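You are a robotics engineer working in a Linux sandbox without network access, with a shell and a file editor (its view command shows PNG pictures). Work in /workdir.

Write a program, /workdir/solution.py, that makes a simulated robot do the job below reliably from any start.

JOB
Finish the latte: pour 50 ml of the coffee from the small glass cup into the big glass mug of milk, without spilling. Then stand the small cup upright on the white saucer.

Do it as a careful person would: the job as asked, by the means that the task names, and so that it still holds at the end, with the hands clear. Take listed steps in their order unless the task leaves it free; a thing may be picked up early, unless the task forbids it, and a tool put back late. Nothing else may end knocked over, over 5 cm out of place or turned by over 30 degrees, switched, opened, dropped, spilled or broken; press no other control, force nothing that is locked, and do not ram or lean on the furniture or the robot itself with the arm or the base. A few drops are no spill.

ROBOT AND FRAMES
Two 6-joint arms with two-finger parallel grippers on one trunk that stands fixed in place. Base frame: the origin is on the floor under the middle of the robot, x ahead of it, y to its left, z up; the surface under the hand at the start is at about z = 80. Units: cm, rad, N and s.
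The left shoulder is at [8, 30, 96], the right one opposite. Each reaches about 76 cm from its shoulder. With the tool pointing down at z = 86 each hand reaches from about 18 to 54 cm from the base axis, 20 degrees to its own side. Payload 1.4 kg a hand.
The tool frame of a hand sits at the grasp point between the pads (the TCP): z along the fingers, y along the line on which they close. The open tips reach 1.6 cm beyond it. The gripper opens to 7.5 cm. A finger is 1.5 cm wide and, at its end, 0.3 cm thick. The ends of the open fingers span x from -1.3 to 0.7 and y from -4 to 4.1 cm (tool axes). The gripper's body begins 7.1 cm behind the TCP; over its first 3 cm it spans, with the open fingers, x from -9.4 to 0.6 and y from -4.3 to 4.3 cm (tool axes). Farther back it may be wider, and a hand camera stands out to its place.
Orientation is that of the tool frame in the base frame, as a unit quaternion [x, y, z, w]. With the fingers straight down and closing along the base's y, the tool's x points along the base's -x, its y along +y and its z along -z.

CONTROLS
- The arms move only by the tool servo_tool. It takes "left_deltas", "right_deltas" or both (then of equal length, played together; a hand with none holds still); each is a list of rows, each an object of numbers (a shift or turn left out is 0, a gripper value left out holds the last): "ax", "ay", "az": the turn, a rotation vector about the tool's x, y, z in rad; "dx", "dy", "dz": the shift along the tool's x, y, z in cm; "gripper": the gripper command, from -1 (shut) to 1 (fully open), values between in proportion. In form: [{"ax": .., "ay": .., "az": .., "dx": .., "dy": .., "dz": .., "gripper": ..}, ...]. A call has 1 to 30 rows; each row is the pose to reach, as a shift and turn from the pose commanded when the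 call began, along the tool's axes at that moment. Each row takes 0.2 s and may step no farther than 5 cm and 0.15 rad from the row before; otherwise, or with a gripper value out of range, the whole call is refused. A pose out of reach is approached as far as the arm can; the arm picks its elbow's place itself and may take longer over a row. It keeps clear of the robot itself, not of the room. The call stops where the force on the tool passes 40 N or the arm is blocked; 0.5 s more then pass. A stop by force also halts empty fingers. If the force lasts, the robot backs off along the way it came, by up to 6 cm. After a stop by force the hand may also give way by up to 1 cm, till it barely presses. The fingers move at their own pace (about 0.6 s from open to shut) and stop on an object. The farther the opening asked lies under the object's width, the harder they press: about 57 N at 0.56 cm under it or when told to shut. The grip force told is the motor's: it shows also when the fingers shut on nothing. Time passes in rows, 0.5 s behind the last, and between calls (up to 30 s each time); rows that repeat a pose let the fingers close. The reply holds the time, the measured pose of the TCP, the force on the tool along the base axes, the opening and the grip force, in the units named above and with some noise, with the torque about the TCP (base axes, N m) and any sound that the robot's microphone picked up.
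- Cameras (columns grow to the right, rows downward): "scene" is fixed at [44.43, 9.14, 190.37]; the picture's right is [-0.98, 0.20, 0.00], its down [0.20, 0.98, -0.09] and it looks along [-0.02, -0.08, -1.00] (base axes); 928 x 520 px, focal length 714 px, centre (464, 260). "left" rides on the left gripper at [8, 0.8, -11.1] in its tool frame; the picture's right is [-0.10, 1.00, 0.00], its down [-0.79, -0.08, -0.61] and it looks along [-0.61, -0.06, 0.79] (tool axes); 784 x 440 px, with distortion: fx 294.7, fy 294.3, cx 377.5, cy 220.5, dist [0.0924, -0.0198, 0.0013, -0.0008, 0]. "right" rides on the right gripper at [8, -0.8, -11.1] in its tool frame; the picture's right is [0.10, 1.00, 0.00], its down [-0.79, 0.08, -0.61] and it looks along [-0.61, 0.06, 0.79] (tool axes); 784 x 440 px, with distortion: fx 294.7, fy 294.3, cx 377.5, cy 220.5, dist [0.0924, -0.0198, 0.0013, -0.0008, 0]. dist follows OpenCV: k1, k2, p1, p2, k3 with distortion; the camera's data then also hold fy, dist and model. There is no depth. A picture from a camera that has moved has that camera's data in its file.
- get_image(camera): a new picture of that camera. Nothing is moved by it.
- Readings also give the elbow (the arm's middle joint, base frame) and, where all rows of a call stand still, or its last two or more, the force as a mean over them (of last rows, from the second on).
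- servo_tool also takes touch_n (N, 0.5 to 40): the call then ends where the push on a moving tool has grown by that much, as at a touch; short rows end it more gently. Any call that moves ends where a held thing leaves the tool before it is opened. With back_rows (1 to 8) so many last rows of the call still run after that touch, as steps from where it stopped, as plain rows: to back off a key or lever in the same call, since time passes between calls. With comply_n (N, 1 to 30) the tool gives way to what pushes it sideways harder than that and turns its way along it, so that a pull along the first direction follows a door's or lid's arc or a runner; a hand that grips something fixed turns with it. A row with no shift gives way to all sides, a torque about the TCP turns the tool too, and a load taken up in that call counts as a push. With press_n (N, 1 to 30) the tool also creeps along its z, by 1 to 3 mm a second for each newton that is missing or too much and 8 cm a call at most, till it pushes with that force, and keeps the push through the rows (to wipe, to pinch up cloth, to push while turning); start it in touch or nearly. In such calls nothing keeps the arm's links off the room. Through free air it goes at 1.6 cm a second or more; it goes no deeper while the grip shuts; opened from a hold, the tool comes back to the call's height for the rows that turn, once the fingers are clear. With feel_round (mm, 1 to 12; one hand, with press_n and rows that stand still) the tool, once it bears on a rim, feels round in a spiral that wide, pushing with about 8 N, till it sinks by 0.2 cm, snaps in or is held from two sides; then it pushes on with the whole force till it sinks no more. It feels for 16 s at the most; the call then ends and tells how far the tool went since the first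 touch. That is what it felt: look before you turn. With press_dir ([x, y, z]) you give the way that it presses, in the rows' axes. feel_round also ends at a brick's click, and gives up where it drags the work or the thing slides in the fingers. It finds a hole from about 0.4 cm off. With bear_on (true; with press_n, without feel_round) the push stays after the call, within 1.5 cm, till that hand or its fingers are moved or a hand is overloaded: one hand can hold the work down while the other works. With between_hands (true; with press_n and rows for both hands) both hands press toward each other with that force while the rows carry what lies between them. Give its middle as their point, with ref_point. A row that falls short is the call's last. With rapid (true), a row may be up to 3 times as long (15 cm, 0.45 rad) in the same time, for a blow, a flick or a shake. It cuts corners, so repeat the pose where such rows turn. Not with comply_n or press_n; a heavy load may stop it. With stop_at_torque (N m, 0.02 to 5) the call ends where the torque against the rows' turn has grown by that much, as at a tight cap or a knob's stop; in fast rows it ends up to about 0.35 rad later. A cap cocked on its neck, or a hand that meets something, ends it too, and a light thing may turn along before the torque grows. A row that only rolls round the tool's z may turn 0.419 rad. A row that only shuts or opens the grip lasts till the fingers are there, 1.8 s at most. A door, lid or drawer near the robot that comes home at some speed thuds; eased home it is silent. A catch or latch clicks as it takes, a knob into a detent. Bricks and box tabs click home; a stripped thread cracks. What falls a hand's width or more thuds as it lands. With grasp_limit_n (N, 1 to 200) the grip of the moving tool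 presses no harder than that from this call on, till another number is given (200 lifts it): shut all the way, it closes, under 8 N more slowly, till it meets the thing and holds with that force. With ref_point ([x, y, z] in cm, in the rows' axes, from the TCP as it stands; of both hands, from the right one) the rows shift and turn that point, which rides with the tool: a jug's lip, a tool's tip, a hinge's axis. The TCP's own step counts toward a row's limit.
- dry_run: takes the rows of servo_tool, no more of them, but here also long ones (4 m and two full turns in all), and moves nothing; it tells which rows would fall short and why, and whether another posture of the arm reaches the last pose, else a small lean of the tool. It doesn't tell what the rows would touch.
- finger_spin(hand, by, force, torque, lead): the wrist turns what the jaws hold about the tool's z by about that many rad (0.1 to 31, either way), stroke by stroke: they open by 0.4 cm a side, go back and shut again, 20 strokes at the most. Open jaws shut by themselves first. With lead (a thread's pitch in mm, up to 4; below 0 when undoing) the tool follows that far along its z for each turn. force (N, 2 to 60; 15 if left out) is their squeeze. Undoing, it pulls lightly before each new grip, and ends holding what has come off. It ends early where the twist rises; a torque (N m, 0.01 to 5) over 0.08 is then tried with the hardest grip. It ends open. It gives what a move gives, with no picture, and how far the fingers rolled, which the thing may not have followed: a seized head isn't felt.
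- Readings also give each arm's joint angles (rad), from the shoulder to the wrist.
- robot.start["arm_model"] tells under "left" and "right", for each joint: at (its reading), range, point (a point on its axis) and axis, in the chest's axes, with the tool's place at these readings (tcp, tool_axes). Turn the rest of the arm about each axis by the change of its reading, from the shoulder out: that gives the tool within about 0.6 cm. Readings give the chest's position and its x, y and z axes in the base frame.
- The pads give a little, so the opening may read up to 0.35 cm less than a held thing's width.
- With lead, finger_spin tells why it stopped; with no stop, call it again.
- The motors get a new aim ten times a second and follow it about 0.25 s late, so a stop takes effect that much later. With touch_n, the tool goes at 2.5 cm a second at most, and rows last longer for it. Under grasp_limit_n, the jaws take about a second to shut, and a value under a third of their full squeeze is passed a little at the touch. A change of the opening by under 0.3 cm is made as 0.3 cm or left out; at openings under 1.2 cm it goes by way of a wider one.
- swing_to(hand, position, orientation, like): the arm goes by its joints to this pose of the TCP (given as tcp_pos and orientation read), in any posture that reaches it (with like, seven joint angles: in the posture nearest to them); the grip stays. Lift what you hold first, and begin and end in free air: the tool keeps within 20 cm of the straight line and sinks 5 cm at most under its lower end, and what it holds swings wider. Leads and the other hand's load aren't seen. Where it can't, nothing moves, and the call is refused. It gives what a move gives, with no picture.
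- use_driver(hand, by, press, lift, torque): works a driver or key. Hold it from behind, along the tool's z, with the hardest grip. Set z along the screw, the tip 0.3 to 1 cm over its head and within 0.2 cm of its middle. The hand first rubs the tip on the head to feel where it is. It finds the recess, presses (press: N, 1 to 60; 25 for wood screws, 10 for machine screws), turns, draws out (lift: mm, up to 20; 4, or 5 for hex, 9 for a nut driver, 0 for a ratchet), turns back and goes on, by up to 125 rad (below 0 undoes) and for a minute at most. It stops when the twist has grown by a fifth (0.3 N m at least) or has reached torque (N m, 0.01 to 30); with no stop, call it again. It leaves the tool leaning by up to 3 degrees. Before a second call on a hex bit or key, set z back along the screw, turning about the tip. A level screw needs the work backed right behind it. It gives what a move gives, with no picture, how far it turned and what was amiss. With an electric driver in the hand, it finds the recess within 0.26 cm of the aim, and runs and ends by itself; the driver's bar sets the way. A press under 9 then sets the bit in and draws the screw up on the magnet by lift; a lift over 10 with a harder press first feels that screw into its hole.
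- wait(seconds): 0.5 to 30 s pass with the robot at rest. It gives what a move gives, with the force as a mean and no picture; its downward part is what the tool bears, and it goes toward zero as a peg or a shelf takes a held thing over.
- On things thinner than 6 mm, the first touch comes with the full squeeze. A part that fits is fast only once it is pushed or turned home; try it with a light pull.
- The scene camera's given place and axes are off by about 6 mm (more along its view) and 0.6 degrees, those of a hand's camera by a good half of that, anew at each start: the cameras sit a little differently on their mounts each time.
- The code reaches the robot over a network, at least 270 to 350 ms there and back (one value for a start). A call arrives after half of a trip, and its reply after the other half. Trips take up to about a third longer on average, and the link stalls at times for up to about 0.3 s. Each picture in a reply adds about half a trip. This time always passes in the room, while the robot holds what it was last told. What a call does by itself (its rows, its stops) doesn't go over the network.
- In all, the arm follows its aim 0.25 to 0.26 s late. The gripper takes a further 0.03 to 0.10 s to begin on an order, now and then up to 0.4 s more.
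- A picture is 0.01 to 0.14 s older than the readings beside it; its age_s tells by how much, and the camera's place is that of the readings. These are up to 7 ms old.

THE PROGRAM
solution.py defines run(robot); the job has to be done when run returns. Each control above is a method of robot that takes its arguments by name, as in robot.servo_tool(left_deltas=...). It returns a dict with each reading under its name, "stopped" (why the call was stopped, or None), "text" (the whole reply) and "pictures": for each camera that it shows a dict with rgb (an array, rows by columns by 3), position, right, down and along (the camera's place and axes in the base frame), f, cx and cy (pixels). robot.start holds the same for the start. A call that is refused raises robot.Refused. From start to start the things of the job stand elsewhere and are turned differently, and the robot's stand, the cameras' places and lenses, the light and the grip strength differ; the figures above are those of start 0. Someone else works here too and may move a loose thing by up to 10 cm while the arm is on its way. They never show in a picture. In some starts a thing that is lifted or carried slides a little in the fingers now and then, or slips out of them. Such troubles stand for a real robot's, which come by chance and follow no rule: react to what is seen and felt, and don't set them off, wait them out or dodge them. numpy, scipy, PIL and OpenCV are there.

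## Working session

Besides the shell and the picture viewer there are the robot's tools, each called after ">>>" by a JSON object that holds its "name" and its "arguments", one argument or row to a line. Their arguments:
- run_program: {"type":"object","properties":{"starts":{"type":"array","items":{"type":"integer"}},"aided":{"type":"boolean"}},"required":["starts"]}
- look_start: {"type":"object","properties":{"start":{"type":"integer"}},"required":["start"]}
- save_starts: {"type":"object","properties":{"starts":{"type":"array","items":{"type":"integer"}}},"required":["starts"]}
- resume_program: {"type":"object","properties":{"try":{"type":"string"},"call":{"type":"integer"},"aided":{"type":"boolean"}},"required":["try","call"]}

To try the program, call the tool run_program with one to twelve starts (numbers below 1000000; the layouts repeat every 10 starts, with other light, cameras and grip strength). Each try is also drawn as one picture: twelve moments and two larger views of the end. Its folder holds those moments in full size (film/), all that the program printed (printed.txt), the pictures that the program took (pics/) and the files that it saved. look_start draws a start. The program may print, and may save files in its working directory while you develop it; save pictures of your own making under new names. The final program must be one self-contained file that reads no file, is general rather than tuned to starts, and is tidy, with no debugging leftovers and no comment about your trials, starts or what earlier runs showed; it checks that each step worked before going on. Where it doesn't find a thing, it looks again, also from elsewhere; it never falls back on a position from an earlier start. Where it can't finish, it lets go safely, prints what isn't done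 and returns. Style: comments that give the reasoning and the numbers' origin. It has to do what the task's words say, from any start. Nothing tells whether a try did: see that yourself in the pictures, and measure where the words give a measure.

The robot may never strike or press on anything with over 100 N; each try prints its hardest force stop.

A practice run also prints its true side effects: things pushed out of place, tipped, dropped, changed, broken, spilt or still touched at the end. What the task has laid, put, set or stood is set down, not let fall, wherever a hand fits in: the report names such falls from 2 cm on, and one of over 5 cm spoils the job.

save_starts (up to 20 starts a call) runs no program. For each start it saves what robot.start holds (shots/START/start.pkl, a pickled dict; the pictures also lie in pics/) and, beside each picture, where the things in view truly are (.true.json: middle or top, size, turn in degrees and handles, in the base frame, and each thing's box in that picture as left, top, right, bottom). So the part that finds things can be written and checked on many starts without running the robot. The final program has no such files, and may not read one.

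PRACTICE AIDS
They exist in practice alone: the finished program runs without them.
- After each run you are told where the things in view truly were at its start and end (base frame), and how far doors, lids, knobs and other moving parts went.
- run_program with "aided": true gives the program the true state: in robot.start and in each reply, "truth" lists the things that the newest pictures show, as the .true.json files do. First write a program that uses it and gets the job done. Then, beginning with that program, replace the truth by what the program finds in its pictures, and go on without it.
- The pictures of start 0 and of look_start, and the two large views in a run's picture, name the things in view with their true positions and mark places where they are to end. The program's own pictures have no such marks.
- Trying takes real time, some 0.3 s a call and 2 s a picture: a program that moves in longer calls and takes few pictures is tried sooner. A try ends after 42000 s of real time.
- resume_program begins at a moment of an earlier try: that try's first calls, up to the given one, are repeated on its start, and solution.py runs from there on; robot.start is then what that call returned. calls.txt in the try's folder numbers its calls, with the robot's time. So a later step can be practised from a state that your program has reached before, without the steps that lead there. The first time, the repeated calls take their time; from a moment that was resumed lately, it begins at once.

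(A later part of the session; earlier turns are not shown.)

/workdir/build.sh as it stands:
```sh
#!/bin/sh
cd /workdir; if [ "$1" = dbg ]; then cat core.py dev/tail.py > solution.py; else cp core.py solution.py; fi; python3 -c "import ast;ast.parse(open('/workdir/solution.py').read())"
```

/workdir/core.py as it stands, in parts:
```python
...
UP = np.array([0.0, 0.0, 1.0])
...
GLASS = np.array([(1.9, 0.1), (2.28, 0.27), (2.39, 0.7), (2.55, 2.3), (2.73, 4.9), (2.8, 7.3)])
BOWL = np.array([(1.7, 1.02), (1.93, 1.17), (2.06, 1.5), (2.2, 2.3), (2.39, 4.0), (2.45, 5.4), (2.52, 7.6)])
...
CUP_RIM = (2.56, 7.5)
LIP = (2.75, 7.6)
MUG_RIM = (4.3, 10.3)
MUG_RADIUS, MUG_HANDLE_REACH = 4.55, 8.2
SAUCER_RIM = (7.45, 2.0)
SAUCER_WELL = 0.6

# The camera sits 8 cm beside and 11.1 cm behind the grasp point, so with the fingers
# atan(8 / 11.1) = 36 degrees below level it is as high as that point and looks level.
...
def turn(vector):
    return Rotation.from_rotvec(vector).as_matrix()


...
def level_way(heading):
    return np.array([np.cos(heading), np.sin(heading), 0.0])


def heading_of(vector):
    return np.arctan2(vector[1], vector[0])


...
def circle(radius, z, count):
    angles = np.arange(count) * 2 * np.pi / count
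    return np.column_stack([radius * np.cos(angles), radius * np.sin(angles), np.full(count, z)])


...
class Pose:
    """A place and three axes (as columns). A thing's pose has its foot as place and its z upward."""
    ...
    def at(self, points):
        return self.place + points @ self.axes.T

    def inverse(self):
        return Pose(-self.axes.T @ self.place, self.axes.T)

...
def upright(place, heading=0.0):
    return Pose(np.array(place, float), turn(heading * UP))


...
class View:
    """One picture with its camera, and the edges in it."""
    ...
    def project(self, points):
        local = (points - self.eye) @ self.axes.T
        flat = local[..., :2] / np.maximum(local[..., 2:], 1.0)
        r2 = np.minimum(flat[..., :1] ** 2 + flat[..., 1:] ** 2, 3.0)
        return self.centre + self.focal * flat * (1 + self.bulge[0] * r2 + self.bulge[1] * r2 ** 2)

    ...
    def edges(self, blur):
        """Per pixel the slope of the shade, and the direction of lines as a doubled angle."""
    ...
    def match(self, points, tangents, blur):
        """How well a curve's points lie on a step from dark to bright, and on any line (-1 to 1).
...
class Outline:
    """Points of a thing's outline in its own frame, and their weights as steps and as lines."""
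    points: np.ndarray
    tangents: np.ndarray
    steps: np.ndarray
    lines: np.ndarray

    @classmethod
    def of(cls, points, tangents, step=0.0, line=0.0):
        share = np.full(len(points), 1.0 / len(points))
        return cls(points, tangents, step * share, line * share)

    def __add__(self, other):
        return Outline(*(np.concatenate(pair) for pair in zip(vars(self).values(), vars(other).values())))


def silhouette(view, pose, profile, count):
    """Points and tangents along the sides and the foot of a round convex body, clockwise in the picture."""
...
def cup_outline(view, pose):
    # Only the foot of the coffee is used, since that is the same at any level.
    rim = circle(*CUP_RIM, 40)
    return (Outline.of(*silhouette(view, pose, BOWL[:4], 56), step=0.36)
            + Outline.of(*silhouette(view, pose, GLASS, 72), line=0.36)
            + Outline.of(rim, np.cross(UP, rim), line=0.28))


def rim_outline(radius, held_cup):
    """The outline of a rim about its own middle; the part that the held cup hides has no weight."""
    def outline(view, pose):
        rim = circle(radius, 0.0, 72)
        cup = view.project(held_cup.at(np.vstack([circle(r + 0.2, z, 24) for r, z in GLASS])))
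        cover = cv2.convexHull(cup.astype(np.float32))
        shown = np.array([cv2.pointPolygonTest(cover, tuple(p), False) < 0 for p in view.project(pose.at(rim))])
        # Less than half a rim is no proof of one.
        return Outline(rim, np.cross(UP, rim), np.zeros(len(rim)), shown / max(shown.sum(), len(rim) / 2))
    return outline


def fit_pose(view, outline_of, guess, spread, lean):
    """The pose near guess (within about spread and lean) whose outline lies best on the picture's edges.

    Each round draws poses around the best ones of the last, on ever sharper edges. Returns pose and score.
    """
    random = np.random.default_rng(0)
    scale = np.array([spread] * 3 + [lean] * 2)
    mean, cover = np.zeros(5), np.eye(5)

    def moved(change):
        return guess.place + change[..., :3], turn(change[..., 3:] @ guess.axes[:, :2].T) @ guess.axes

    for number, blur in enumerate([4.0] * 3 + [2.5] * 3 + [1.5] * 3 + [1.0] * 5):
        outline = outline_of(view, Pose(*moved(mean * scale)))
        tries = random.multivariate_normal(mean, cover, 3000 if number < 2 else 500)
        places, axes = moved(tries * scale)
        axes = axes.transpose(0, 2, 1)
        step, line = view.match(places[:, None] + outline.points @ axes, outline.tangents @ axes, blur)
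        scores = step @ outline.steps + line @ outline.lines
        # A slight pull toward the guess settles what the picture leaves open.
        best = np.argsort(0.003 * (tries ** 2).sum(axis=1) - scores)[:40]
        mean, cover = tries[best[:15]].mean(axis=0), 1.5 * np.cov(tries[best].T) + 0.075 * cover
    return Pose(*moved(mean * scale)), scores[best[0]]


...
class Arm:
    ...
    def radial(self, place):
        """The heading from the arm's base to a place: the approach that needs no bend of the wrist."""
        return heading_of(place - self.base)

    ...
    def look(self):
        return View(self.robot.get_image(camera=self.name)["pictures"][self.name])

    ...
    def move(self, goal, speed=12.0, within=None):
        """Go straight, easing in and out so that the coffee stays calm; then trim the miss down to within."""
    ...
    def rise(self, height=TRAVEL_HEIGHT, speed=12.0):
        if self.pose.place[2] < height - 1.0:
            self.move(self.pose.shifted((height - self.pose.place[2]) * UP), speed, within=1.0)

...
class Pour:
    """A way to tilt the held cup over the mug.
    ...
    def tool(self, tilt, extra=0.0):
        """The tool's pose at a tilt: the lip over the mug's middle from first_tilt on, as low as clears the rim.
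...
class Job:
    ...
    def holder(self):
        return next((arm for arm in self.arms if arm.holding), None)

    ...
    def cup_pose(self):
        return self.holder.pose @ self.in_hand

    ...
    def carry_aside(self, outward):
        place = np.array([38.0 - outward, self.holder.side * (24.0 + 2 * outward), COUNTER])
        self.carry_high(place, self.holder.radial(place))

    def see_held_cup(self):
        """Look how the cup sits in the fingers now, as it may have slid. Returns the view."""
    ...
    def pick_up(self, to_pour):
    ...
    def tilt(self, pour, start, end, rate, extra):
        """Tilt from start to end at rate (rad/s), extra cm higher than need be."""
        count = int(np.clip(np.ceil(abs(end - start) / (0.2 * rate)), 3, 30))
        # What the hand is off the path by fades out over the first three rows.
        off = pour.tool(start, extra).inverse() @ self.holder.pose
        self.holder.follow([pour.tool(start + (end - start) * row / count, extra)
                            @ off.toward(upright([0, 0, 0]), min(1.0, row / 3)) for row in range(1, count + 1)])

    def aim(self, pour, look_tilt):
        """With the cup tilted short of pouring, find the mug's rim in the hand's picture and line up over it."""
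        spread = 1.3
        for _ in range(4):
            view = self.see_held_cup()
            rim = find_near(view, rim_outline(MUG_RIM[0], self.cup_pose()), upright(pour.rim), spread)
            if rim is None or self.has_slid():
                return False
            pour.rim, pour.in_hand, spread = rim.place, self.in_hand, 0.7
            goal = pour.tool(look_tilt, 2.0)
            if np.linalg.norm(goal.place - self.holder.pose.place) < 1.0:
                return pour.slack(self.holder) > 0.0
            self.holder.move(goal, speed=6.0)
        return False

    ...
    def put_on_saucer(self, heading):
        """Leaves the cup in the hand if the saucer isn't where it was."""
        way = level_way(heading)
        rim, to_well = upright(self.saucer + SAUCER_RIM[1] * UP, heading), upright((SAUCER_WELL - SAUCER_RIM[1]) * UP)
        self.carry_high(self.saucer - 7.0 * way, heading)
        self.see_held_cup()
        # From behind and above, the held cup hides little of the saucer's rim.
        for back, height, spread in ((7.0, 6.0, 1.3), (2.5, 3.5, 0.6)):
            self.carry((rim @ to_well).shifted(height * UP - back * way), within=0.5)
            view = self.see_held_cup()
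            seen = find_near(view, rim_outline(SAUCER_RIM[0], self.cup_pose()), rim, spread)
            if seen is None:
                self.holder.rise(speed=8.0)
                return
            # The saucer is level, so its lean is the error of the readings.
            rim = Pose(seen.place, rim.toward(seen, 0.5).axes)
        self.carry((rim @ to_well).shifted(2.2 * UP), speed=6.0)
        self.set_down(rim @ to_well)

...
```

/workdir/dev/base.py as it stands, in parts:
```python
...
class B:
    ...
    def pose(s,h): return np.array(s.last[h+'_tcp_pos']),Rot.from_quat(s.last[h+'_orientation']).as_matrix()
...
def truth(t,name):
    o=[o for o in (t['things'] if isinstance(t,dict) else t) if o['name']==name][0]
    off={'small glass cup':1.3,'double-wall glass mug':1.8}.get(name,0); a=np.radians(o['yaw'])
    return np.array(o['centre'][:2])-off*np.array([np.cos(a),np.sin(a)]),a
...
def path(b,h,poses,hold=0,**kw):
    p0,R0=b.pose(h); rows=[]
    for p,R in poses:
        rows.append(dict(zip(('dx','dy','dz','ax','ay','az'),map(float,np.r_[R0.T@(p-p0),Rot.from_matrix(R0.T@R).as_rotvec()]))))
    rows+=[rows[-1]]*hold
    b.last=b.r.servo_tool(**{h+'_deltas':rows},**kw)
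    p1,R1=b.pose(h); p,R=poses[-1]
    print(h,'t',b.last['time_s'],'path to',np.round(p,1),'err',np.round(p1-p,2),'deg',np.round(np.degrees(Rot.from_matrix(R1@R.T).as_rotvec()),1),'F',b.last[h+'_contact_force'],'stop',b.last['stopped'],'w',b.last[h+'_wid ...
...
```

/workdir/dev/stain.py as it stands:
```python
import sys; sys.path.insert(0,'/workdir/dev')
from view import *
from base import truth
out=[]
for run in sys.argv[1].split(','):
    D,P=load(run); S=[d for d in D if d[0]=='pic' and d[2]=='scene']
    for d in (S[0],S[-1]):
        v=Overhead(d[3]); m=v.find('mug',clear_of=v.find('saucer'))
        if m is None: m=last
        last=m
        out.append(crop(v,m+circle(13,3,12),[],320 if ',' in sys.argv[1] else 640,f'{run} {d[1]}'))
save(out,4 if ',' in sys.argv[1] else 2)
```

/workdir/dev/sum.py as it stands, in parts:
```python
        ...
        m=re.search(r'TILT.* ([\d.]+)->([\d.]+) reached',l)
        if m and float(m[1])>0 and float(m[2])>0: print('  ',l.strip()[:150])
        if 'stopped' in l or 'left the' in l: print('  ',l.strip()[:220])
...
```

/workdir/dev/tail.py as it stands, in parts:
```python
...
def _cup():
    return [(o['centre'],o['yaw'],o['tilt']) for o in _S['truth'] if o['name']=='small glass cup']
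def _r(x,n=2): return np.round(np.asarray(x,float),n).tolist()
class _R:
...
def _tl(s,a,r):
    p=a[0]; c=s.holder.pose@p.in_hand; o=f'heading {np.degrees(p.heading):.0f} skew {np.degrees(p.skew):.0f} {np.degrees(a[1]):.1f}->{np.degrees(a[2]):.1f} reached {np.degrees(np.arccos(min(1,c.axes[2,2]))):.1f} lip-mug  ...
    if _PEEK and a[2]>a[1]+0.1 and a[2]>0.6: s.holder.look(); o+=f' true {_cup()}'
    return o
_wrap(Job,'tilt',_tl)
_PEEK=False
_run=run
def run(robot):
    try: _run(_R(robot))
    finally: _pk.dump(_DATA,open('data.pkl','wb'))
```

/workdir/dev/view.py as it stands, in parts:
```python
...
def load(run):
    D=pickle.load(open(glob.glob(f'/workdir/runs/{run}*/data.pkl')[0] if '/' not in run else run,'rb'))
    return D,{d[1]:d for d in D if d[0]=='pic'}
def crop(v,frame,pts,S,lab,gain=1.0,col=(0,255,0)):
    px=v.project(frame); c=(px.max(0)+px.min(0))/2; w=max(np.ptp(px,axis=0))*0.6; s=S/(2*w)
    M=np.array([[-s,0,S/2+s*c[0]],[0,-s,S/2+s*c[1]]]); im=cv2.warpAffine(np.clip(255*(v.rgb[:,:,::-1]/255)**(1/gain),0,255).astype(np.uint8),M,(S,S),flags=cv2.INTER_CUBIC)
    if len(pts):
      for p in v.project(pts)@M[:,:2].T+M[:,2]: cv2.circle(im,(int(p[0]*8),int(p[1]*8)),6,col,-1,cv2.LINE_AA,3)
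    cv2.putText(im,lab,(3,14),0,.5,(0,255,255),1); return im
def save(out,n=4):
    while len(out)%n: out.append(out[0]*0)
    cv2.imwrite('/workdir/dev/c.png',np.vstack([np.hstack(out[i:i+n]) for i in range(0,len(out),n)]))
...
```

>>> {"name": "run_program", "arguments": {
  "starts": [1,2,3],
  "aided": true
}}

```text
start 1: the program ran to its end; ended at 237 s after 115 calls; force stops 0; side effects: none; picture: runs/012_start1/film.png
truly, at the start (base frame, cm): small glass cup middle [36.3, -2.7, 83.8], turned 131.0 degrees; double-wall glass mug middle [58.8, 9.9, 85.2], turned -146.0 degrees; saucer middle [52.5, -28.6, 81.0], turned -7.0 degrees; used vanilla coffee capsule middle [56.7, 33.7, 81.4], turned -86.0 degrees; folding cup shelf middle [55.1, 47.9, 94.5], turned to 92.0 degrees (shut 0.0, open 92.0); steam machine drip tray middle [59.2, 43.3, 82.8], turned -55.0 degrees; dark coffee capsule middle [73.3, -37.1, 81.8], turned -38.0 degrees; decaf coffee capsule middle [72.4, -46.6, 81.8], turned 55.0 degrees; steam espresso machine middle [71.4, 51.8, 95.6], turned -55.0 degrees; milk thermometer middle [72.9, 24.0, 81.2], turned 103.0 degrees; dark coffee capsule middle [77.8, -37.5, 81.8], turned 62.0 degrees; mild coffee capsule middle [77.7, -41.9, 81.8], turned 104.0 degrees; wooden capsule tray middle [77.5, -44.5, 80.9], turned -93.0 degrees; decaf coffee capsule middle [77.3, -46.8, 81.8], turned -180.0 degrees; clear milk container middle [80.1, -17.1, 92.4], turned -98.0 degrees; milk spout middle [78.2, -11.8, 97.9], turned to 0.0 degrees (shut 0.0, open 75.0)
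truly, at the end (base frame, cm): small glass cup middle [51.4, -28.4, 84.4], turned 172.0 degrees; double-wall glass mug middle [58.8, 9.8, 85.2], turned -146.0 degrees; saucer middle [52.5, -28.6, 81.0], turned -7.0 degrees; steam machine brew button middle [58.8, 39.7, 103.1], slid to -0.0 (shut 0.0, open 0.2); cup size dial middle [58.2, 39.5, 106.3], turned to -50.0 degrees (shut -50.0, open 50.0); used vanilla coffee capsule middle [56.7, 33.7, 81.4], turned -86.0 degrees; steam wand middle [62.1, 40.8, 94.0], turned to 0.0 degrees (shut 0.0, open 72.0); steam machine drip tray middle [59.2, 43.3, 82.8], turned -55.0 degrees; steam machine capsule lid middle [62.7, 45.8, 110.5], turned to -0.0 degrees (shut 0.0, open 100.0); steam machine power switch middle [69.2, 43.2, 87.3], turned to 22.0 degrees (shut -22.0, open 22.0); steam espresso machine middle [71.4, 51.8, 95.6], turned -55.0 degrees; decaf coffee capsule middle [72.4, -46.6, 81.8], turned 55.0 degrees; dark coffee capsule middle [73.3, -37.1, 81.8], turned -38.0 degrees
truly, parts that move: folding cup shelf turns from 0 (shut) to 92 (open) degrees: 92 at the start, 92 to 92 on the way, 92 at the end; milk spout turns from 0 (shut) to 75 (open) degrees: 0 at the start, 0 to 0 on the way, 0 at the end; froth dial turns from -60 (shut) to 60 (open) degrees: 60 at the start, 60 to 60 on the way, 60 at the end; frother button slides from 0 (shut) to 2 (open) mm: -0 at the start, -0 to -0 on the way, -0 at the end; latte machine capsule lid turns from 0 (shut) to 85 (open) degrees: -0 at the start, -0 to -0 on the way, -0 at the end; latte machine power switch turns from -22 (shut) to 22 (open) degrees: 22 at the start, 22 to 22 on the way, 22 at the end; espresso button slides from 0 (shut) to 2 (open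) mm: -0 at the start, -0 to -0 on the way, -0 at the end; steam machine brew button slides from 0 (shut) to 2 (open) mm: -0 at the start, -0 to -0 on the way, -0 at the end
the cup holds 65 ml
34.7 ml poured, 30.7 ml left in the cup
48.0 ml poured, 17.4 ml left in the cup

start 2: the program ran to its end; ended at 244 s after 116 calls; force stops 0; side effects: none; picture: runs/012_start2/film.png
truly, at the start (base frame, cm): small glass cup middle [37.7, 7.2, 83.8], turned 178.0 degrees; double-wall glass mug middle [55.4, 17.2, 85.2], turned -173.0 degrees; saucer middle [51.8, -20.6, 81.0], turned -7.0 degrees; used vanilla coffee capsule middle [56.7, 38.7, 81.4], turned -86.0 degrees; steam machine drip tray middle [59.2, 48.3, 82.8], turned -55.0 degrees; steam wand middle [62.1, 45.8, 94.0], turned to 0.0 degrees (shut 0.0, open 72.0); folding cup shelf middle [55.1, 52.9, 94.5], turned to 92.0 degrees (shut 0.0, open 92.0); steam machine brew button middle [58.8, 44.7, 103.1], slid to -0.0 (shut 0.0, open 0.2); cup size dial middle [58.2, 44.5, 106.3], turned to -50.0 degrees (shut -50.0, open 50.0); dark coffee capsule middle [73.3, -32.1, 81.8], turned -38.0 degrees; steam machine power switch middle [69.2, 48.2, 87.3], turned to 22.0 degrees (shut -22.0, open 22.0); decaf coffee capsule middle [72.4, -41.6, 81.8], turned 55.0 degrees; milk thermometer middle [72.9, 29.0, 81.2], turned 103.0 degrees; steam machine capsule lid middle [62.7, 50.8, 110.5], turned to -0.0 degrees (shut 0.0, open 100.0); dark coffee capsule middle [77.8, -32.5, 81.8], turned 62.0 degrees; mild coffee capsule middle [77.7, -36.9, 81.8], turned 104.0 degrees
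truly, at the end (base frame, cm): small glass cup middle [51.0, -20.9, 84.4], turned -154.0 degrees; double-wall glass mug middle [55.4, 17.2, 85.2], turned -172.0 degrees; saucer middle [51.8, -20.6, 81.0], turned -7.0 degrees; folding cup shelf middle [55.1, 52.9, 94.5], turned to 92.0 degrees (shut 0.0, open 92.0); steam machine brew button middle [58.8, 44.7, 103.1], slid to -0.0 (shut 0.0, open 0.2); cup size dial middle [58.2, 44.5, 106.3], turned to -50.0 degrees (shut -50.0, open 50.0); used vanilla coffee capsule middle [56.7, 38.7, 81.4], turned -86.0 degrees; steam wand middle [62.1, 45.8, 94.0], turned to 0.0 degrees (shut 0.0, open 72.0); steam machine drip tray middle [59.2, 48.3, 82.8], turned -55.0 degrees; steam machine capsule lid middle [62.7, 50.8, 110.5], turned to -0.0 degrees (shut 0.0, open 100.0); steam machine power switch middle [69.2, 48.2, 87.3], turned to 22.0 degrees (shut -22.0, open 22.0); steam espresso machine middle [71.4, 56.8, 95.6], turned -55.0 degrees; decaf coffee capsule middle [72.4, -41.6, 81.8], turned 55.0 degrees; dark coffee capsule middle [73.3, -32.1, 81.8], turned -38.0 degrees
truly, parts that move: steam wand turns from 0 (shut) to 72 (open) degrees: 0 at the start, 0 to 0 on the way, 0 at the end; folding cup shelf turns from 0 (shut) to 92 (open) degrees: 92 at the start, 92 to 92 on the way, 92 at the end; steam machine brew button slides from 0 (shut) to 2 (open) mm: -0 at the start, -0 to -0 on the way, -0 at the end; cup size dial turns from -50 (shut) to 50 (open) degrees: -50 at the start, -50 to -50 on the way, -50 at the end; steam machine power switch turns from -22 (shut) to 22 (open) degrees: 22 at the start, 22 to 22 on the way, 22 at the end; steam machine capsule lid turns from 0 (shut) to 100 (open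) degrees: -0 at the start, -0 to -0 on the way, -0 at the end; frother button slides from 0 (shut) to 2 (open) mm: -0 at the start, -0 to -0 on the way, -0 at the end; milk spout turns from 0 (shut) to 75 (open) degrees: 0 at the start, 0 to 0 on the way, 0 at the end
the cup holds 67 ml
30.8 ml poured, 36.1 ml left in the cup
47.0 ml poured, 19.9 ml left in the cup
52.2 ml poured, 14.7 ml left in the cup

start 3: the program ran to its end; ended at 146 s after 70 calls; force stops 0; side effects: none; picture: runs/012_start3/film.png
truly, at the start (base frame, cm): small glass cup middle [44.1, 7.6, 83.8], turned -128.0 degrees; double-wall glass mug middle [57.3, 19.2, 85.2], turned -179.0 degrees; saucer middle [44.5, -20.4, 81.0], turned 152.0 degrees; steam machine drip tray middle [54.2, 48.3, 82.8], turned -55.0 degrees; steam wand middle [57.1, 45.8, 94.0], turned to 0.0 degrees (shut 0.0, open 72.0); steam machine brew button middle [53.8, 44.7, 103.1], slid to -0.0 (shut 0.0, open 0.2); folding cup shelf middle [50.1, 52.9, 94.5], turned to 92.0 degrees (shut 0.0, open 92.0); cup size dial middle [53.2, 44.5, 106.3], turned to -50.0 degrees (shut -50.0, open 50.0); dark coffee capsule middle [68.3, -32.1, 81.8], turned -38.0 degrees; steam machine power switch middle [64.2, 48.2, 87.3], turned to 22.0 degrees (shut -22.0, open 22.0); decaf coffee capsule middle [67.4, -41.6, 81.8], turned 55.0 degrees; milk thermometer middle [67.9, 29.0, 81.2], turned 103.0 degrees; dark coffee capsule middle [72.8, -32.5, 81.8], turned 62.0 degrees; mild coffee capsule middle [72.7, -36.9, 81.8], turned 104.0 degrees; wooden capsule tray middle [72.5, -39.5, 80.9], turned -93.0 degrees; steam machine capsule lid middle [57.7, 50.8, 110.5], turned to -0.0 degrees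 (shut 0.0, open 100.0)
truly, at the end (base frame, cm): small glass cup middle [44.6, -22.3, 84.4], turned -97.0 degrees; double-wall glass mug middle [57.3, 19.2, 85.2], turned -179.0 degrees; saucer middle [44.5, -20.4, 81.0], turned 152.0 degrees; folding cup shelf middle [50.1, 52.9, 94.5], turned to 92.0 degrees (shut 0.0, open 92.0); steam machine brew button middle [53.8, 44.7, 103.1], slid to -0.0 (shut 0.0, open 0.2); cup size dial middle [53.2, 44.5, 106.3], turned to -50.0 degrees (shut -50.0, open 50.0); used vanilla coffee capsule middle [51.7, 38.7, 81.4], turned -86.0 degrees; steam wand middle [57.1, 45.8, 94.0], turned to 0.0 degrees (shut 0.0, open 72.0); steam machine drip tray middle [54.2, 48.3, 82.8], turned -55.0 degrees; steam machine capsule lid middle [57.7, 50.8, 110.5], turned to -0.0 degrees (shut 0.0, open 100.0); steam machine power switch middle [64.2, 48.2, 87.3], turned to 22.0 degrees (shut -22.0, open 22.0); steam espresso machine middle [66.4, 56.8, 95.6], turned -55.0 degrees; decaf coffee capsule middle [67.4, -41.6, 81.8], turned 55.0 degrees; dark coffee capsule middle [68.3, -32.1, 81.8], turned -38.0 degrees; decaf coffee capsule middle [72.3, -41.8, 81.8], turned -180.0 degrees; milk thermometer middle [67.9, 29.0, 81.2], turned 103.0 degrees
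truly, parts that move: steam wand turns from 0 (shut) to 72 (open) degrees: 0 at the start, 0 to 0 on the way, 0 at the end; steam machine brew button slides from 0 (shut) to 2 (open) mm: -0 at the start, -0 to -0 on the way, -0 at the end; folding cup shelf turns from 0 (shut) to 92 (open) degrees: 92 at the start, 92 to 92 on the way, 92 at the end; cup size dial turns from -50 (shut) to 50 (open) degrees: -50 at the start, -50 to -50 on the way, -50 at the end; steam machine power switch turns from -22 (shut) to 22 (open) degrees: 22 at the start, 22 to 22 on the way, 22 at the end; steam machine capsule lid turns from 0 (shut) to 100 (open) degrees: -0 at the start, -0 to -0 on the way, -0 at the end; frother button slides from 0 (shut) to 2 (open) mm: -0 at the start, -0 to -0 on the way, -0 at the end; milk spout turns from 0 (shut) to 75 (open) degrees: 0 at the start, 0 to 0 on the way, 0 at the end
the cup holds 68 ml
24.0 ml poured, 44.4 ml left in the cup
48.2 ml poured, 20.2 ml left in the cup
```

```bash
cd /workdir; python3 dev/sum.py 012; grep -h -A14 'carry<put_aside' runs/012_start1/log.txt | cut -c1-150 | tail -14; python3 dev/view.py 012_start1,012_start2,012_start3 level
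```

```text
== 012_start1 236.1 s
  scores {'approach': (9, 0.64, 0.7), 'see_held_cup': (16, 0.53, 0.69), 'aim': (5, 0.61, 0.75), 'put_on_saucer': (2, 0.71, 0.85)}
   left -46 handle rel -179 | right 15 handle rel 174
   levels [('20', '65.4'), ('36', '30.7'), ('44', '17.4')]
   70.7 TILT heading -63 skew -45 30.0->65.9 reached 64.7 lip-mug [0.31, -0.04, 5.03]
   89.0 TILT heading -63 skew -45 30.0->72.9 reached 72.1 lip-mug [0.44, -0.29, 5.01]
   tcp in cup x -0.24 0.28 z 3.54 3.86 rot 0.9
   set_down steps .........|.......| surveys 7
== 012_start2 242.8 s
  scores {'approach': (7, 0.59, 0.68), 'see_held_cup': (18, 0.56, 0.68), 'aim': (6, 0.61, 0.75), 'put_on_saucer': (2, 0.65, 0.87)}
   left -4 handle rel -173 | right 11 handle rel 175
   levels [('23', '66.9'), ('37', '36.0'), ('43', '19.8'), ('53', '14.7')]
   68.7 TILT heading 17 skew 45 30.0->65.1 reached 64.3 lip-mug [0.59, -0.15, 4.01]
   83.6 TILT heading 17 skew 45 30.0->74.2 reached 73.4 lip-mug [0.36, -0.06, 3.02]
   105.2 TILT heading 17 skew 45 30.0->74.7 reached 74.1 lip-mug [0.36, -0.07, 2.92]
   tcp in cup x -0.35 0.1 z 3.46 3.92 rot 1.9
   set_down steps ........|......| surveys 7
== 012_start3 145.8 s
  scores {'approach': (5, 0.63, 0.7), 'see_held_cup': (11, 0.58, 0.69), 'aim': (4, 0.64, 0.79), 'put_on_saucer': (2, 0.79, 0.84)}
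   left -83 handle rel -43
   levels [('23', '68.3'), ('36', '44.4'), ('44', '20.1')]
   67.9 TILT heading 19 skew 45 30.0->64.3 reached 63.3 lip-mug [0.22, -0.08, 5.17]
   85.5 TILT heading 19 skew 45 30.0->76.4 reached 75.6 lip-mug [0.53, -0.12, 3.39]
   tcp in cup x -0.32 -0.06 z 3.07 3.32 rot 1.6
   set_down steps ......| surveys 4
 126.3 FIT 55 see_held_cup score 0.64 at [42.04, 0.03, 83.53] d [-0.03, 0.04, -0.01] lean [0.1, 0.8, 0.0] [([40.7, -0.7, 88.1], -177.0, 3)]
 126.3 SEE_HELD_CUP ('tcp in cup', [0.23, -0.2, 3.83], 'rot', [0.2, -0.2, 0.3])
 128.6 # 56 left 2 move<set_down<put_aside [42.2, -0.19, 86.53] w 5.29 54.1 F [0.3, -0.2, 1.1] 
 129.9 # 57 left 2 move<set_down<put_aside [42.28, -0.25, 85.86] w 5.29 54.3 F [2.4, -2.6, 0.4] 
 131.2 # 58 left 2 move<set_down<put_aside [42.27, -0.17, 85.1] w 5.29 53.4 F [-0.7, 0.2, 0.5] 
 132.5 # 59 left 2 move<set_down<put_aside [42.18, -0.05, 84.38] w 5.29 54.3 F [-2.4, 4.2, 1.8] 
 133.8 # 60 left 2 move<set_down<put_aside [42.25, -0.18, 83.69] w 5.29 53.7 F [-0.5, 0.2, 0.1] 
 135.1 # 61 left 2 move<set_down<put_aside [42.34, -0.33, 83.11] w 5.29 54.3 F [0.6, -1.3, 1.0] 
 136.4 # 62 left 2 move<set_down<put_aside [42.62, -0.51, 83.05] w 5.29 53.9 F [-0.2, -0.5, 3.9] 
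 137.7 # 63 left 2 move<set_down<put_aside [42.63, -0.48, 83.01] w 5.29 53.6 F [-3.8, 4.6, 3.2] 
 139.2 # 64 left 2 move<set_down<put_aside [42.36, -0.23, 83.11] w 5.29 54.3 F [2.4, -3.1, -1.3] 
 140.5 # 65 left 1 release<set_down<put_aside<serve [42.25, -0.02, 82.97] w 7.48 0.2 F [1.1, -1.3, -1.8] 
 143.4 # 66 left 10 move<back_off<set_down [34.09, -0.65, 88.27] w 7.48 0.0 F [0.1, 1.8, -2.8] 
 145.6 # 67 left 6 move<rise<back_off [33.97, -0.6, 96.66] w 7.48 0.0 F [0.7, 0.6, -4.4] 
```

View /workdir/dev/c.png

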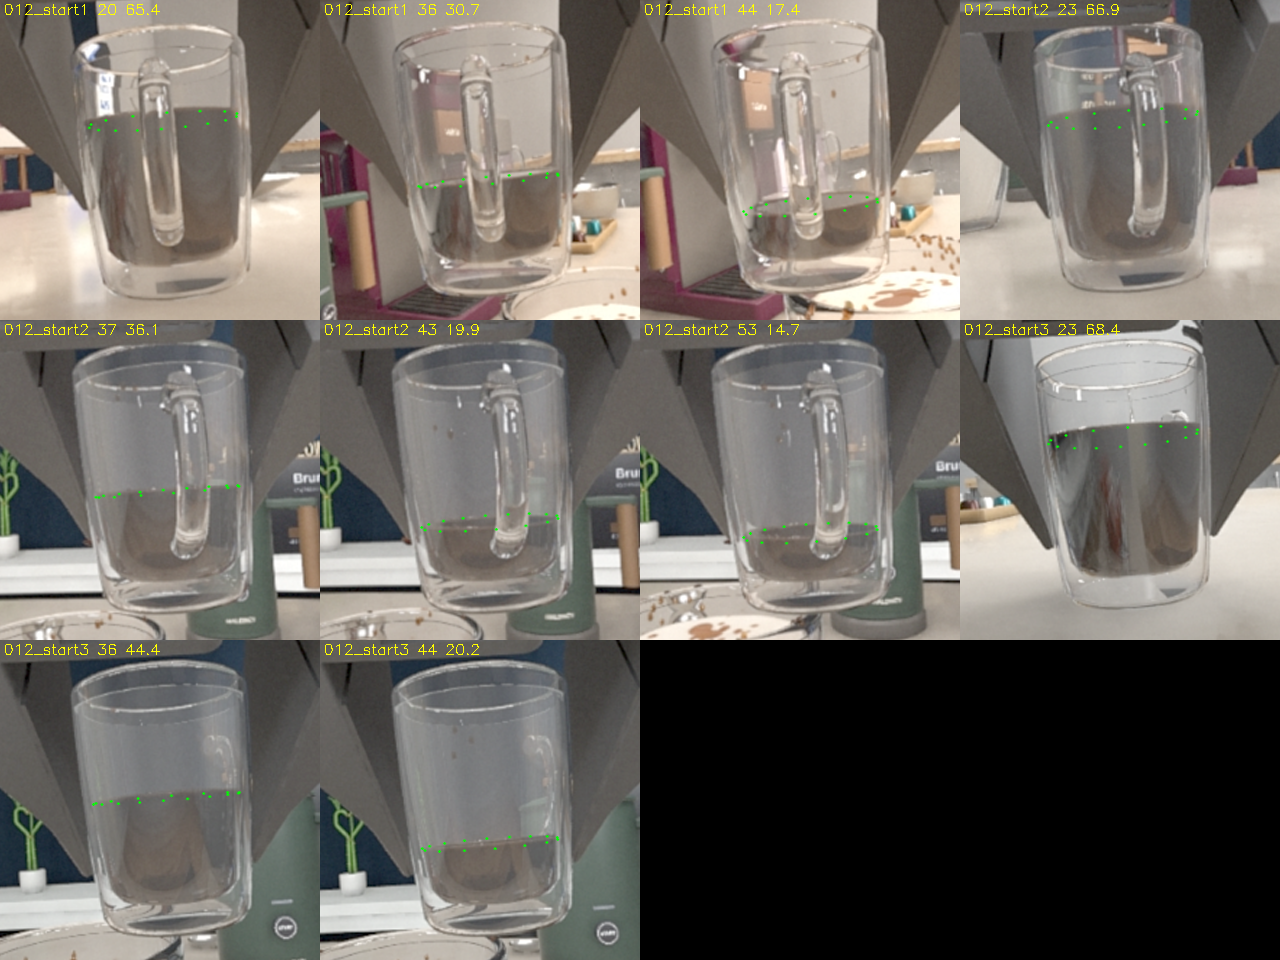

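```bash
cd /workdir; cat > dev/t11.py <<'E'
import sys,glob; sys.path.insert(0,'/workdir/dev')
from view import *
from base import truth
OUT=np.array([(2.3,-10.2),(3.0,-9.0),(3.75,-6.5),(4.3,-3.5),(4.55,-0.3),(4.5,-0.05)])
MILK=np.array([(1.8,-9.0),(2.6,-8.0),(3.3,-6.0),(3.8,-3.5),(3.9,-3.0)])
RINGS=np.array([(4.05,-0.2),(4.5,-0.25)])
def visible(o,view,pose,held):
    cover=cv2.convexHull(view.project(held.at(np.vstack([circle(r+0.2,z,24) for r,z in GLASS]))).astype(np.float32))
    px=view.project(pose.at(o.points)); sh=np.array([cv2.pointPolygonTest(cover,tuple(p),False)<0 for p in px])&((px>2)&(px<np.array(view.shade.shape[::-1])-3)).all(1)
    k=sh/max((o.lines+o.steps)@sh,0.5); return Outline(o.points,o.tangents,o.steps*k,o.lines*k)
def mug_outline(held):
    def f(view,pose):
        o=Outline.of(*silhouette(view,pose,OUT,90),line=0.3)+Outline.of(*silhouette(view,pose,MILK,60),line=0.2)
        for r,z in RINGS: c=circle(r,z,60); o=o+Outline.of(c,np.cross(UP,c),line=0.25)
        return visible(o,view,pose,held)
    return f
def sc(v,o,p):
    O=o(v,p); a,b=v.match(p.at(O.points),O.tangents@p.axes.T,1.0); return a@O.steps+b@O.lines
def data(pat):
  X=[]
  for f in sorted(sum([glob.glob(f'/workdir/runs/{p}*/data.pkl') for p in pat],[])):
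    D,P=load(f)
    for i,d in enumerate(D):
        if d[0]=='fit' and d[2]=='aim':
            p=Pose(*d[4]); p=p@upright(10.3*UP) if len(d)<9 else p; T=P[d[1]][4]
            held=Pose(*[e for e in D[:i] if e[0]=='fit' and e[2]=='see_held_cup'][-1][4])
            try: m=np.r_[truth(T,'double-wall glass mug')[0],90.4]; c=[o for o in T if 'small' in o['name']][0]
            except Exception: continue
            cc=np.array(c['centre'])-1.3*held.axes@level_way(np.radians(c['yaw'])-heading_of(held.axes[:,0]))
            X.append(dict(v=View(P[d[1]][3]),p=p,p0=p,held=held,o=mug_outline(held),rel=m-cc,n=f.split('/')[-2][-2:]+f' {d[1]}'))
  return X
if __name__=='__main__':
    X=data(['011','012'])
    for it in range(4):
        for x in X: x['p'],x['s']=fit_pose(x['v'],x['o'],x['p'],0.4 if it else 1.0,0.05)
        tot=lambda:np.mean([sc(x['v'],x['o'],x['p']) for x in X]); best=tot()
        for arr,idx in [(OUT,(i,0)) for i in range(4)]+[(MILK,(i,0)) for i in range(5)]+[(MILK,(0,1)),(RINGS,(0,0)),(RINGS,(0,1)),(RINGS,(1,0)),(RINGS,(1,1))]:
            x0=arr[idx]; bx=x0
            for dx in (-.3,-.2,-.1,-.05,.05,.1,.2,.3):
                arr[idx]=x0+dx; s=tot()
                if s>best+2e-4: best=s; bx=x0+dx
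            arr[idx]=bx
        print(it,round(best,3),OUT.round(2).tolist(),MILK.round(2).tolist(),RINGS.round(2).tolist(),flush=True)
    out=[]
    for x in X:
        c=x['held'].at(3.8*UP); R=x['p'].axes.T
        print(x['n'],round(x['s'],2),'old err',(x['p0'].place-c-x['rel']).round(1),'new err',(x['p'].place-c-x['rel']).round(1),'levelled',(turn(np.cross(x['p'].axes[:,2],UP))@(x['p'].place-c)-x['rel']).round(1),np.degrees(x['p'].axes[:2,2]).round(1))
        O=x['o'](x['v'],x['p']); out.append(crop(x['v'],x['p'].at(np.vstack([circle(4.6,0,12),circle(3,-9,12)])),x['p'].at(O.points[O.lines>0][::2]),420,x['n']))
    save(out[::3][:6],3)
E
time python3 dev/t11.py
```

```text
0 0.591 [[2.0, -10.2], [3.0, -9.0], [3.7, -6.5], [4.2, -3.5], [4.55, -0.3], [4.5, -0.05]] [[2.1, -8.95], [2.65, -8.0], [3.3, -6.0], [3.8, -3.5], [4.1, -3.0]] [[4.05, -0.15], [4.5, -0.25]]
1 0.601 [[2.1, -10.2], [3.0, -9.0], [3.7, -6.5], [4.2, -3.5], [4.55, -0.3], [4.5, -0.05]] [[2.1, -8.95], [2.65, -8.0], [3.3, -6.0], [3.8, -3.5], [4.1, -3.0]] [[4.05, -0.1], [4.5, -0.25]]
2 0.604 [[2.1, -10.2], [3.0, -9.0], [3.7, -6.5], [4.2, -3.5], [4.55, -0.3], [4.5, -0.05]] [[2.1, -8.95], [2.65, -8.0], [3.3, -6.0], [3.8, -3.5], [4.1, -3.0]] [[4.05, -0.05], [4.5, -0.25]]
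3 0.605 [[2.1, -10.2], [3.0, -9.0], [3.7, -6.5], [4.2, -3.5], [4.55, -0.3], [4.5, -0.05]] [[2.1, -8.95], [2.65, -8.0], [3.3, -6.0], [3.8, -3.5], [4.1, -3.0]] [[4.05, -0.05], [4.5, -0.25]]
t0 33 0.66 old err [-0.7 -0.1  0.7] new err [-0.7 -0.1  0.5] levelled [-0.2 -0.3  0.5] [ 3.9 -2. ]
t0 39 0.66 old err [-1.1 -0.1  0.4] new err [-0.8 -0.1  0.5] levelled [-0.2 -0.4  0.5] [ 4.  -2.1]
t0 41 0.61 old err [-0.6  0.2  0. ] new err [-0.8 -0.3  0.6] levelled [-0.4 -0.6  0.5] [ 3.5 -2.7]
t0 47 0.63 old err [-1.  -0.2  0.4] new err [-0.8 -0.3  0.5] levelled [-0.3 -0.6  0.5] [ 3.9 -2.5]
t0 49 0.6 old err [-0.8 -0.1  0.1] new err [-0.8 -0.4  0.5] levelled [-0.5 -0.7  0.5] [ 3.6 -2.7]
t1 28 0.62 old err [-0.7 -1.7 -1. ] new err [-0.6  0.1  0.2] levelled [-0.3 -0.   0.3] [ 2.5 -1.2]
t1 30 0.65 old err [-0.5 -0.4 -0.2] new err [-0.5 -0.   0.2] levelled [-0.2 -0.1  0.2] [ 2.8 -0.9]
t1 32 0.65 old err [-0.5 -0.2  0. ] new err [-0.5  0.1  0.2] levelled [-0.2 -0.   0.2] [ 2.7 -0.9]
t1 38 0.51 old err [-0.7 -2.4 -1.2] new err [-0.5 -0.7 -2.1] levelled [-0.5  0.  -2.7] [0.2 5.1]
t1 40 0.63 old err [-0.5 -2.5 -1.8] new err [-0.4  0.1  0.1] levelled [-0.2 -0.   0.1] [ 2.7 -1.1]
t2 31 0.64 old err [-0.5 -0.  -0.1] new err [-0.8 -0.1  0.1] levelled [-0.3 -0.2  0.3] [ 3.6 -0.4]
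t2 33 0.62 old err [-0.4  0.1 -0.2] new err [-0.7 -0.1  0.1] levelled [-0.3 -0.1  0.2] [ 3.6 -0.2]
t2 39 0.59 old err [-0.9 -0.2  0.3] new err [-0.8 -0.3  0.2] levelled [-0.4 -0.3  0.3] [ 3.5 -0.3]
t2 45 0.57 old err [-0.3  0.2 -0.2] new err [-0.9 -0.3  0.2] levelled [-0.4 -0.3  0.5] [ 3.7 -0.2]
t2 47 0.56 old err [ 0.1  0.7 -0.9] new err [-0.8 -0.3  0.2] levelled [-0.4 -0.3  0.4] [ 3.8 -0.2]
t2 49 0.57 old err [ 0.2  0.8 -1. ] new err [-0.8 -0.2  0.2] levelled [-0.4 -0.2  0.3] [3.7 0. ]
t3 30 0.64 old err [-0.6 -0.3 -0.2] new err [-0.9 -0.6  0.1] levelled [-0.4 -0.4  0.3] [3.7 1.5]
t3 32 0.56 old err [ 0.1  0.6 -1.3] new err [-1.  -0.7  0.2] levelled [-0.8 -0.6  0.4] [3.2 1. ]
t3 38 0.59 old err [-0.2  0.3 -1. ] new err [-0.9 -0.6  0. ] levelled [-0.5 -0.4  0.2] [3.4 1. ]
t3 40 0.55 old err [-0.   0.4 -1.2] new err [-1.1 -0.7  0.1] levelled [-0.7 -0.6  0.3] [3.3 1.1]
real	1m24.586s
user	1m37.372s
sys	0m4.871s
```

View /workdir/dev/c.png

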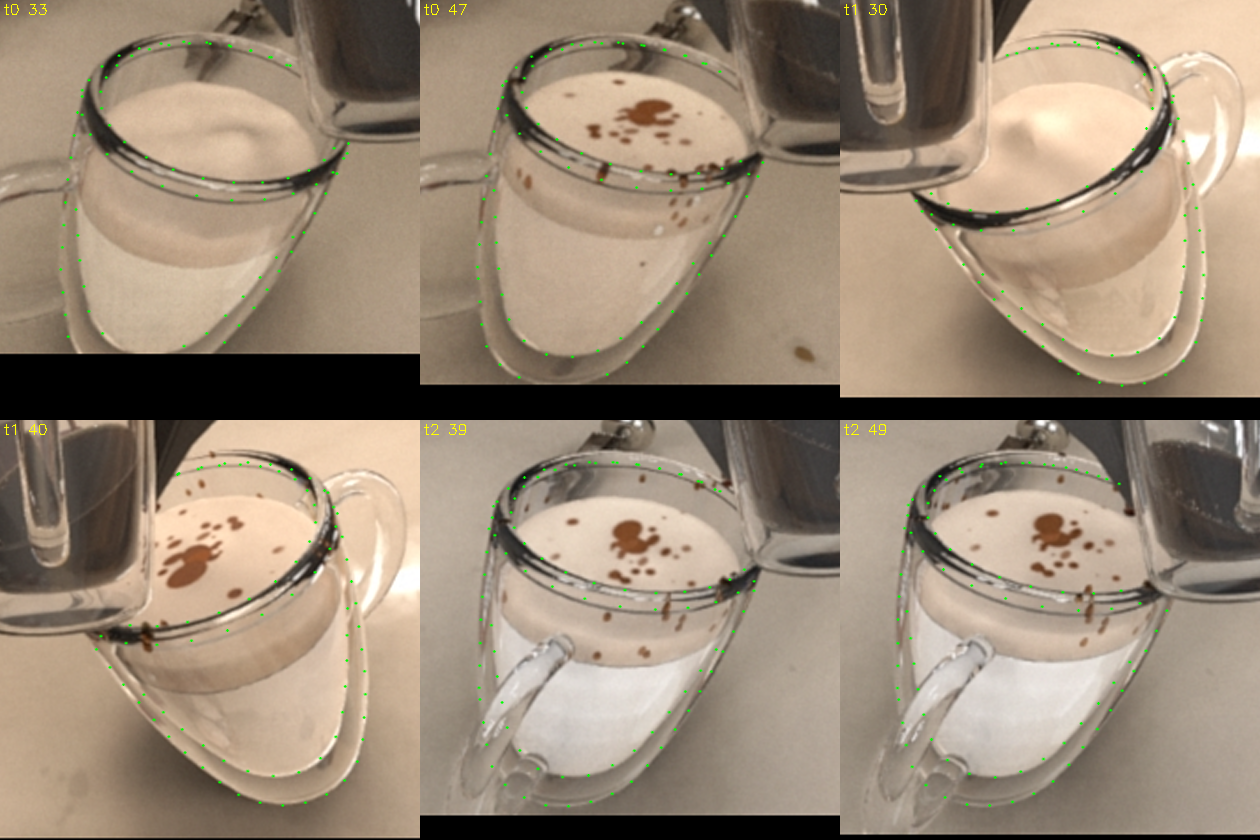

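```bash
cd /workdir; python3 - <<'E'
s=open('core.py').read()
def rep(a,b,n=1):
    global s
    assert s.count(a)==n,(a,s.count(a)); s=s.replace(a,b)
rep('''MUG_RIM = (4.3, 10.3)
''','''MUG_RIM = (4.3, 10.3)
# The mug is aimed at by its mouth, so these heights count from there: outer wall, milk, and the rim's two edges.
MUG_WALL = np.array([(2.13, -10.35), (3.05, -9.1), (3.76, -6.6), (4.26, -3.55), (4.62, -0.3), (4.57, -0.05)])
MUG_MILK = np.array([(2.13, -9.1), (2.69, -8.1), (3.35, -6.1), (3.86, -3.55), (4.1, -3.0)])
MUG_EDGES = ((4.11, -0.05), (4.57, -0.25))
''')
i=s.index("def rim_outline("); j=s.index("def fit_pose(")
s=s[:i]+'''def mug_outline(view, pose):
    # The thick rim alone shows several rings, which would leave the distance open by 2 cm.
    outline = (Outline.of(*silhouette(view, pose, MUG_WALL, 90), line=0.3)
               + Outline.of(*silhouette(view, pose, MUG_MILK, 60), line=0.2))
    for edge in MUG_EDGES:
        outline += Outline.ring(*edge, 60, line=0.25)
    return outline


def saucer_outline(view, pose):
    """The rim about its own middle. The step from white to counter tells it from the rings of the well."""
    return Outline.ring(SAUCER_RIM[0], 0.0, 72, step=0.5, line=0.5)


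def past(held_cup, outline_of):
    """outline_of for a hand that holds the cup: what that hides, or what lies outside the picture, has no weight."""
    def visible(view, pose):
        outline = outline_of(view, pose)
        pixels = view.project(pose.at(outline.points))
        cup = view.project(held_cup.at(np.vstack([circle(radius + 0.2, z, 24) for radius, z in GLASS])))
        cover = cv2.convexHull(cup.astype(np.float32))
        shown = np.array([cv2.pointPolygonTest(cover, tuple(pixel), False) < 0 for pixel in pixels])
        shown &= np.all((pixels > 0) & (pixels < view.shade.shape[::-1]), axis=1)
        # Less than half an outline is no proof of the thing.
        gain = shown / max((outline.steps + outline.lines) @ shown, 0.5)
        return Outline(outline.points, outline.tangents, gain * outline.steps, gain * outline.lines)
    return visible


'''+s[j:]
rep('''    def __add__(self, other):''','''    @classmethod
    def ring(cls, radius, z, count, **weights):
        points = circle(radius, z, count)
        return cls.of(points, np.cross(UP, points), **weights)

    def __add__(self, other):''')
rep('''    rim = circle(*CUP_RIM, 40)
    return (Outline.of(*silhouette(view, pose, BOWL''','''    return (Outline.of(*silhouette(view, pose, BOWL''')
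rep("+ Outline.of(rim, np.cross(UP, rim), line=0.28))","+ Outline.ring(*CUP_RIM, 40, line=0.28))")
rep("rim_outline(MUG_RIM[0], self.cup_pose())","past(self.cup_pose(), mug_outline)")
rep("rim_outline(SAUCER_RIM[0], self.cup_pose())","past(self.cup_pose(), saucer_outline)")
open('core.py','w').write(s)
t=open('dev/tail.py').read()
t=t.replace("""s.holder.look(); o+=f' true {_cup()}'""","""s.holder.look(); o+=_true(s,p,c)""")
t=t.replace("_PEEK=False","""_PEEK=False; _DUMP=None
def _true(s,p,c):
    T={o['name']:o for o in _S['truth']}
    if 'small glass cup' not in T or 'double-wall glass mug' not in T: return ''
    k,m=T['small glass cup'],T['double-wall glass mug']; rim=np.array(m['centre'])-1.8*level_way(np.radians(m['yaw']))+5.2*UP
    A=turn((np.radians(k['tilt'])-np.arccos(c.axes[2,2]))*np.cross(UP,level_way(p.heading+p.skew)))@c.axes
    t=Pose(np.array(k['centre'])-A@(1.3*level_way(s.held_handle)+3.8*UP),A); q=t.inverse().at(rim+np.vstack([circle(r,0,90) for r in (4.1,4.5)]))
    gap=np.hypot(np.hypot(q[:,0],q[:,1])-np.interp(q[:,2],GLASS[:,1],GLASS[:,0]),np.maximum(0,np.abs(q[:,2]-3.8)-3.8)).min()
    d=turn(-(p.heading+p.skew)*UP)@(t.at(p.lip)-rim)
    return f' TRUE tilt {k["tilt"]} lip {_r(d,1)} gap {gap:.1f}'
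def _dump(s):
    a=s.holder; a.rise(); rim=np.array([48.,-3,86]); p=Pour(rim,a.radial(rim)+0.5,np.radians(45),np.pi,s.in_hand)
    a.move(p.tool(0.0,2.0)); s.tilt(p,0,1.0,0.4,0); s.tilt(p,1.0,1.85,0.3,0); s.robot.wait(seconds=4); s.tilt(p,1.85,0,0.4,2); s.see_held_cup()
    s.carry_aside(0); raise SystemError
_pour=Job.pour
def _p(s):
    if _DUMP=='full': s.pick_up(True); _dump(s)
    _pour(s)
    if _DUMP=='after': _dump(s)
Job.pour=_p""")
t=t.replace("    try: _run(_R(robot))\n","    try: _run(_R(robot))\n    except SystemError: print('practice dump done')\n")
open('dev/tail.py','w').write(t)
open('dev/sum.py','a').write('')
t=open('dev/sum.py').read().replace("l.strip()[:150]","l.strip()[:170]"); open('dev/sum.py','w').write(t)
E
cat > dev/t8.py <<'E'
import sys,glob; sys.path.insert(0,'/workdir/dev')
from view import *
rng=np.random.default_rng(1)
for run in ('012_start1','012_start2','012_start3'):
  D,P=load(run); n=0
  for i,d in enumerate(D):
    if d[0]=='fit' and d[2] in('aim','put_on_saucer'):
        n+=1
        if d[2]=='aim' and n%3!=1: continue
        v=View(P[d[1]][3]); res=[]
        o=past(Pose(*D[i-1][4]),mug_outline if d[2]=='aim' else saucer_outline); c,s0=fit_pose(v,o,Pose(*d[3]),1.3,0.05)
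        for r in (1,2,2,3,3,4,5,6,7,8,10):
            g=Pose(c.place+r*level_way(rng.uniform(0,6.3)),np.eye(3)); p,s=fit_pose(v,o,g,1.3,0.05); res.append(f'{r}:{s:.2f}/{np.linalg.norm(p.place-c.place):.1f}')
        print(d[1],d[2][:3],round(s0,2),' '.join(res))
E
python3 dev/t8.py
```

```text
28 aim 0.62 1:0.62/0.0 2:0.62/0.0 2:0.62/0.0 3:0.62/0.0 3:0.62/0.0 4:0.62/0.0 5:0.62/0.1 6:0.62/0.0 7:0.15/7.5 8:0.12/8.6 10:0.18/11.6
38 aim 0.59 1:0.59/0.0 2:0.59/0.0 2:0.59/0.1 3:0.59/0.0 3:0.59/0.0 4:0.59/0.0 5:0.59/0.0 6:0.59/0.1 7:0.59/0.1 8:0.46/4.1 10:0.11/6.5
99 put 0.83 1:0.83/0.0 2:0.83/0.0 2:0.83/0.0 3:0.83/0.0 3:0.83/0.0 4:0.83/0.0 5:0.83/0.0 6:0.83/0.0 7:0.83/0.0 8:0.51/9.0 10:0.28/8.2
102 put 0.8 1:0.81/0.0 2:0.81/0.0 2:0.81/0.0 3:0.81/0.0 3:0.81/0.0 4:0.81/0.0 5:0.81/0.0 6:0.42/3.8 7:0.72/12.0 8:0.54/5.2 10:0.33/10.9
31 aim 0.63 1:0.63/0.0 2:0.63/0.0 2:0.63/0.0 3:0.63/0.0 3:0.63/0.0 4:0.63/0.0 5:0.63/0.0 6:0.14/8.7 7:0.63/0.0 8:0.13/8.8 10:0.19/11.9
45 aim 0.57 1:0.57/0.0 2:0.57/0.0 2:0.57/0.0 3:0.57/0.0 3:0.57/0.0 4:0.57/0.0 5:0.57/0.0 6:0.57/0.1 7:0.15/8.9 8:0.02/8.7 10:0.15/12.1
101 put 0.85 1:0.85/0.0 2:0.85/0.0 2:0.85/0.0 3:0.85/0.0 3:0.85/0.0 4:0.85/0.0 5:0.85/0.0 6:0.85/0.0 7:0.85/0.0 8:0.85/0.0 10:0.44/10.1
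104 put 0.81 1:0.83/0.0 2:0.83/0.0 2:0.83/0.0 3:0.83/0.0 3:0.83/0.0 4:0.83/0.0 5:0.83/0.0 6:0.27/7.0 7:0.35/4.9 8:0.28/8.3 10:0.50/6.9
30 aim 0.63 1:0.63/0.0 2:0.63/0.0 2:0.63/0.0 3:0.63/0.0 3:0.63/0.0 4:0.63/0.0 5:0.63/0.0 6:0.63/0.0 7:0.22/9.1 8:0.63/0.0 10:0.20/8.7
40 aim 0.55 1:0.55/0.1 2:0.55/0.1 2:0.55/0.1 3:0.55/0.1 3:0.55/0.1 4:0.55/0.1 5:0.55/0.1 6:0.55/0.1 7:0.55/0.0 8:0.00/10.9 10:0.13/10.3
54 put 0.81 1:0.81/0.0 2:0.81/0.0 2:0.81/0.0 3:0.81/0.0 3:0.81/0.0 4:0.45/3.1 5:0.81/0.0 6:0.81/0.0 7:0.38/6.7 8:0.81/0.0 10:0.55/11.9
57 put 0.75 1:0.75/0.0 2:0.75/0.0 2:0.75/0.0 3:0.75/0.0 3:0.75/0.0 4:0.75/0.0 5:0.49/1.0 6:0.49/1.0 7:0.42/5.9 8:0.42/5.9 10:0.57/12.1
```

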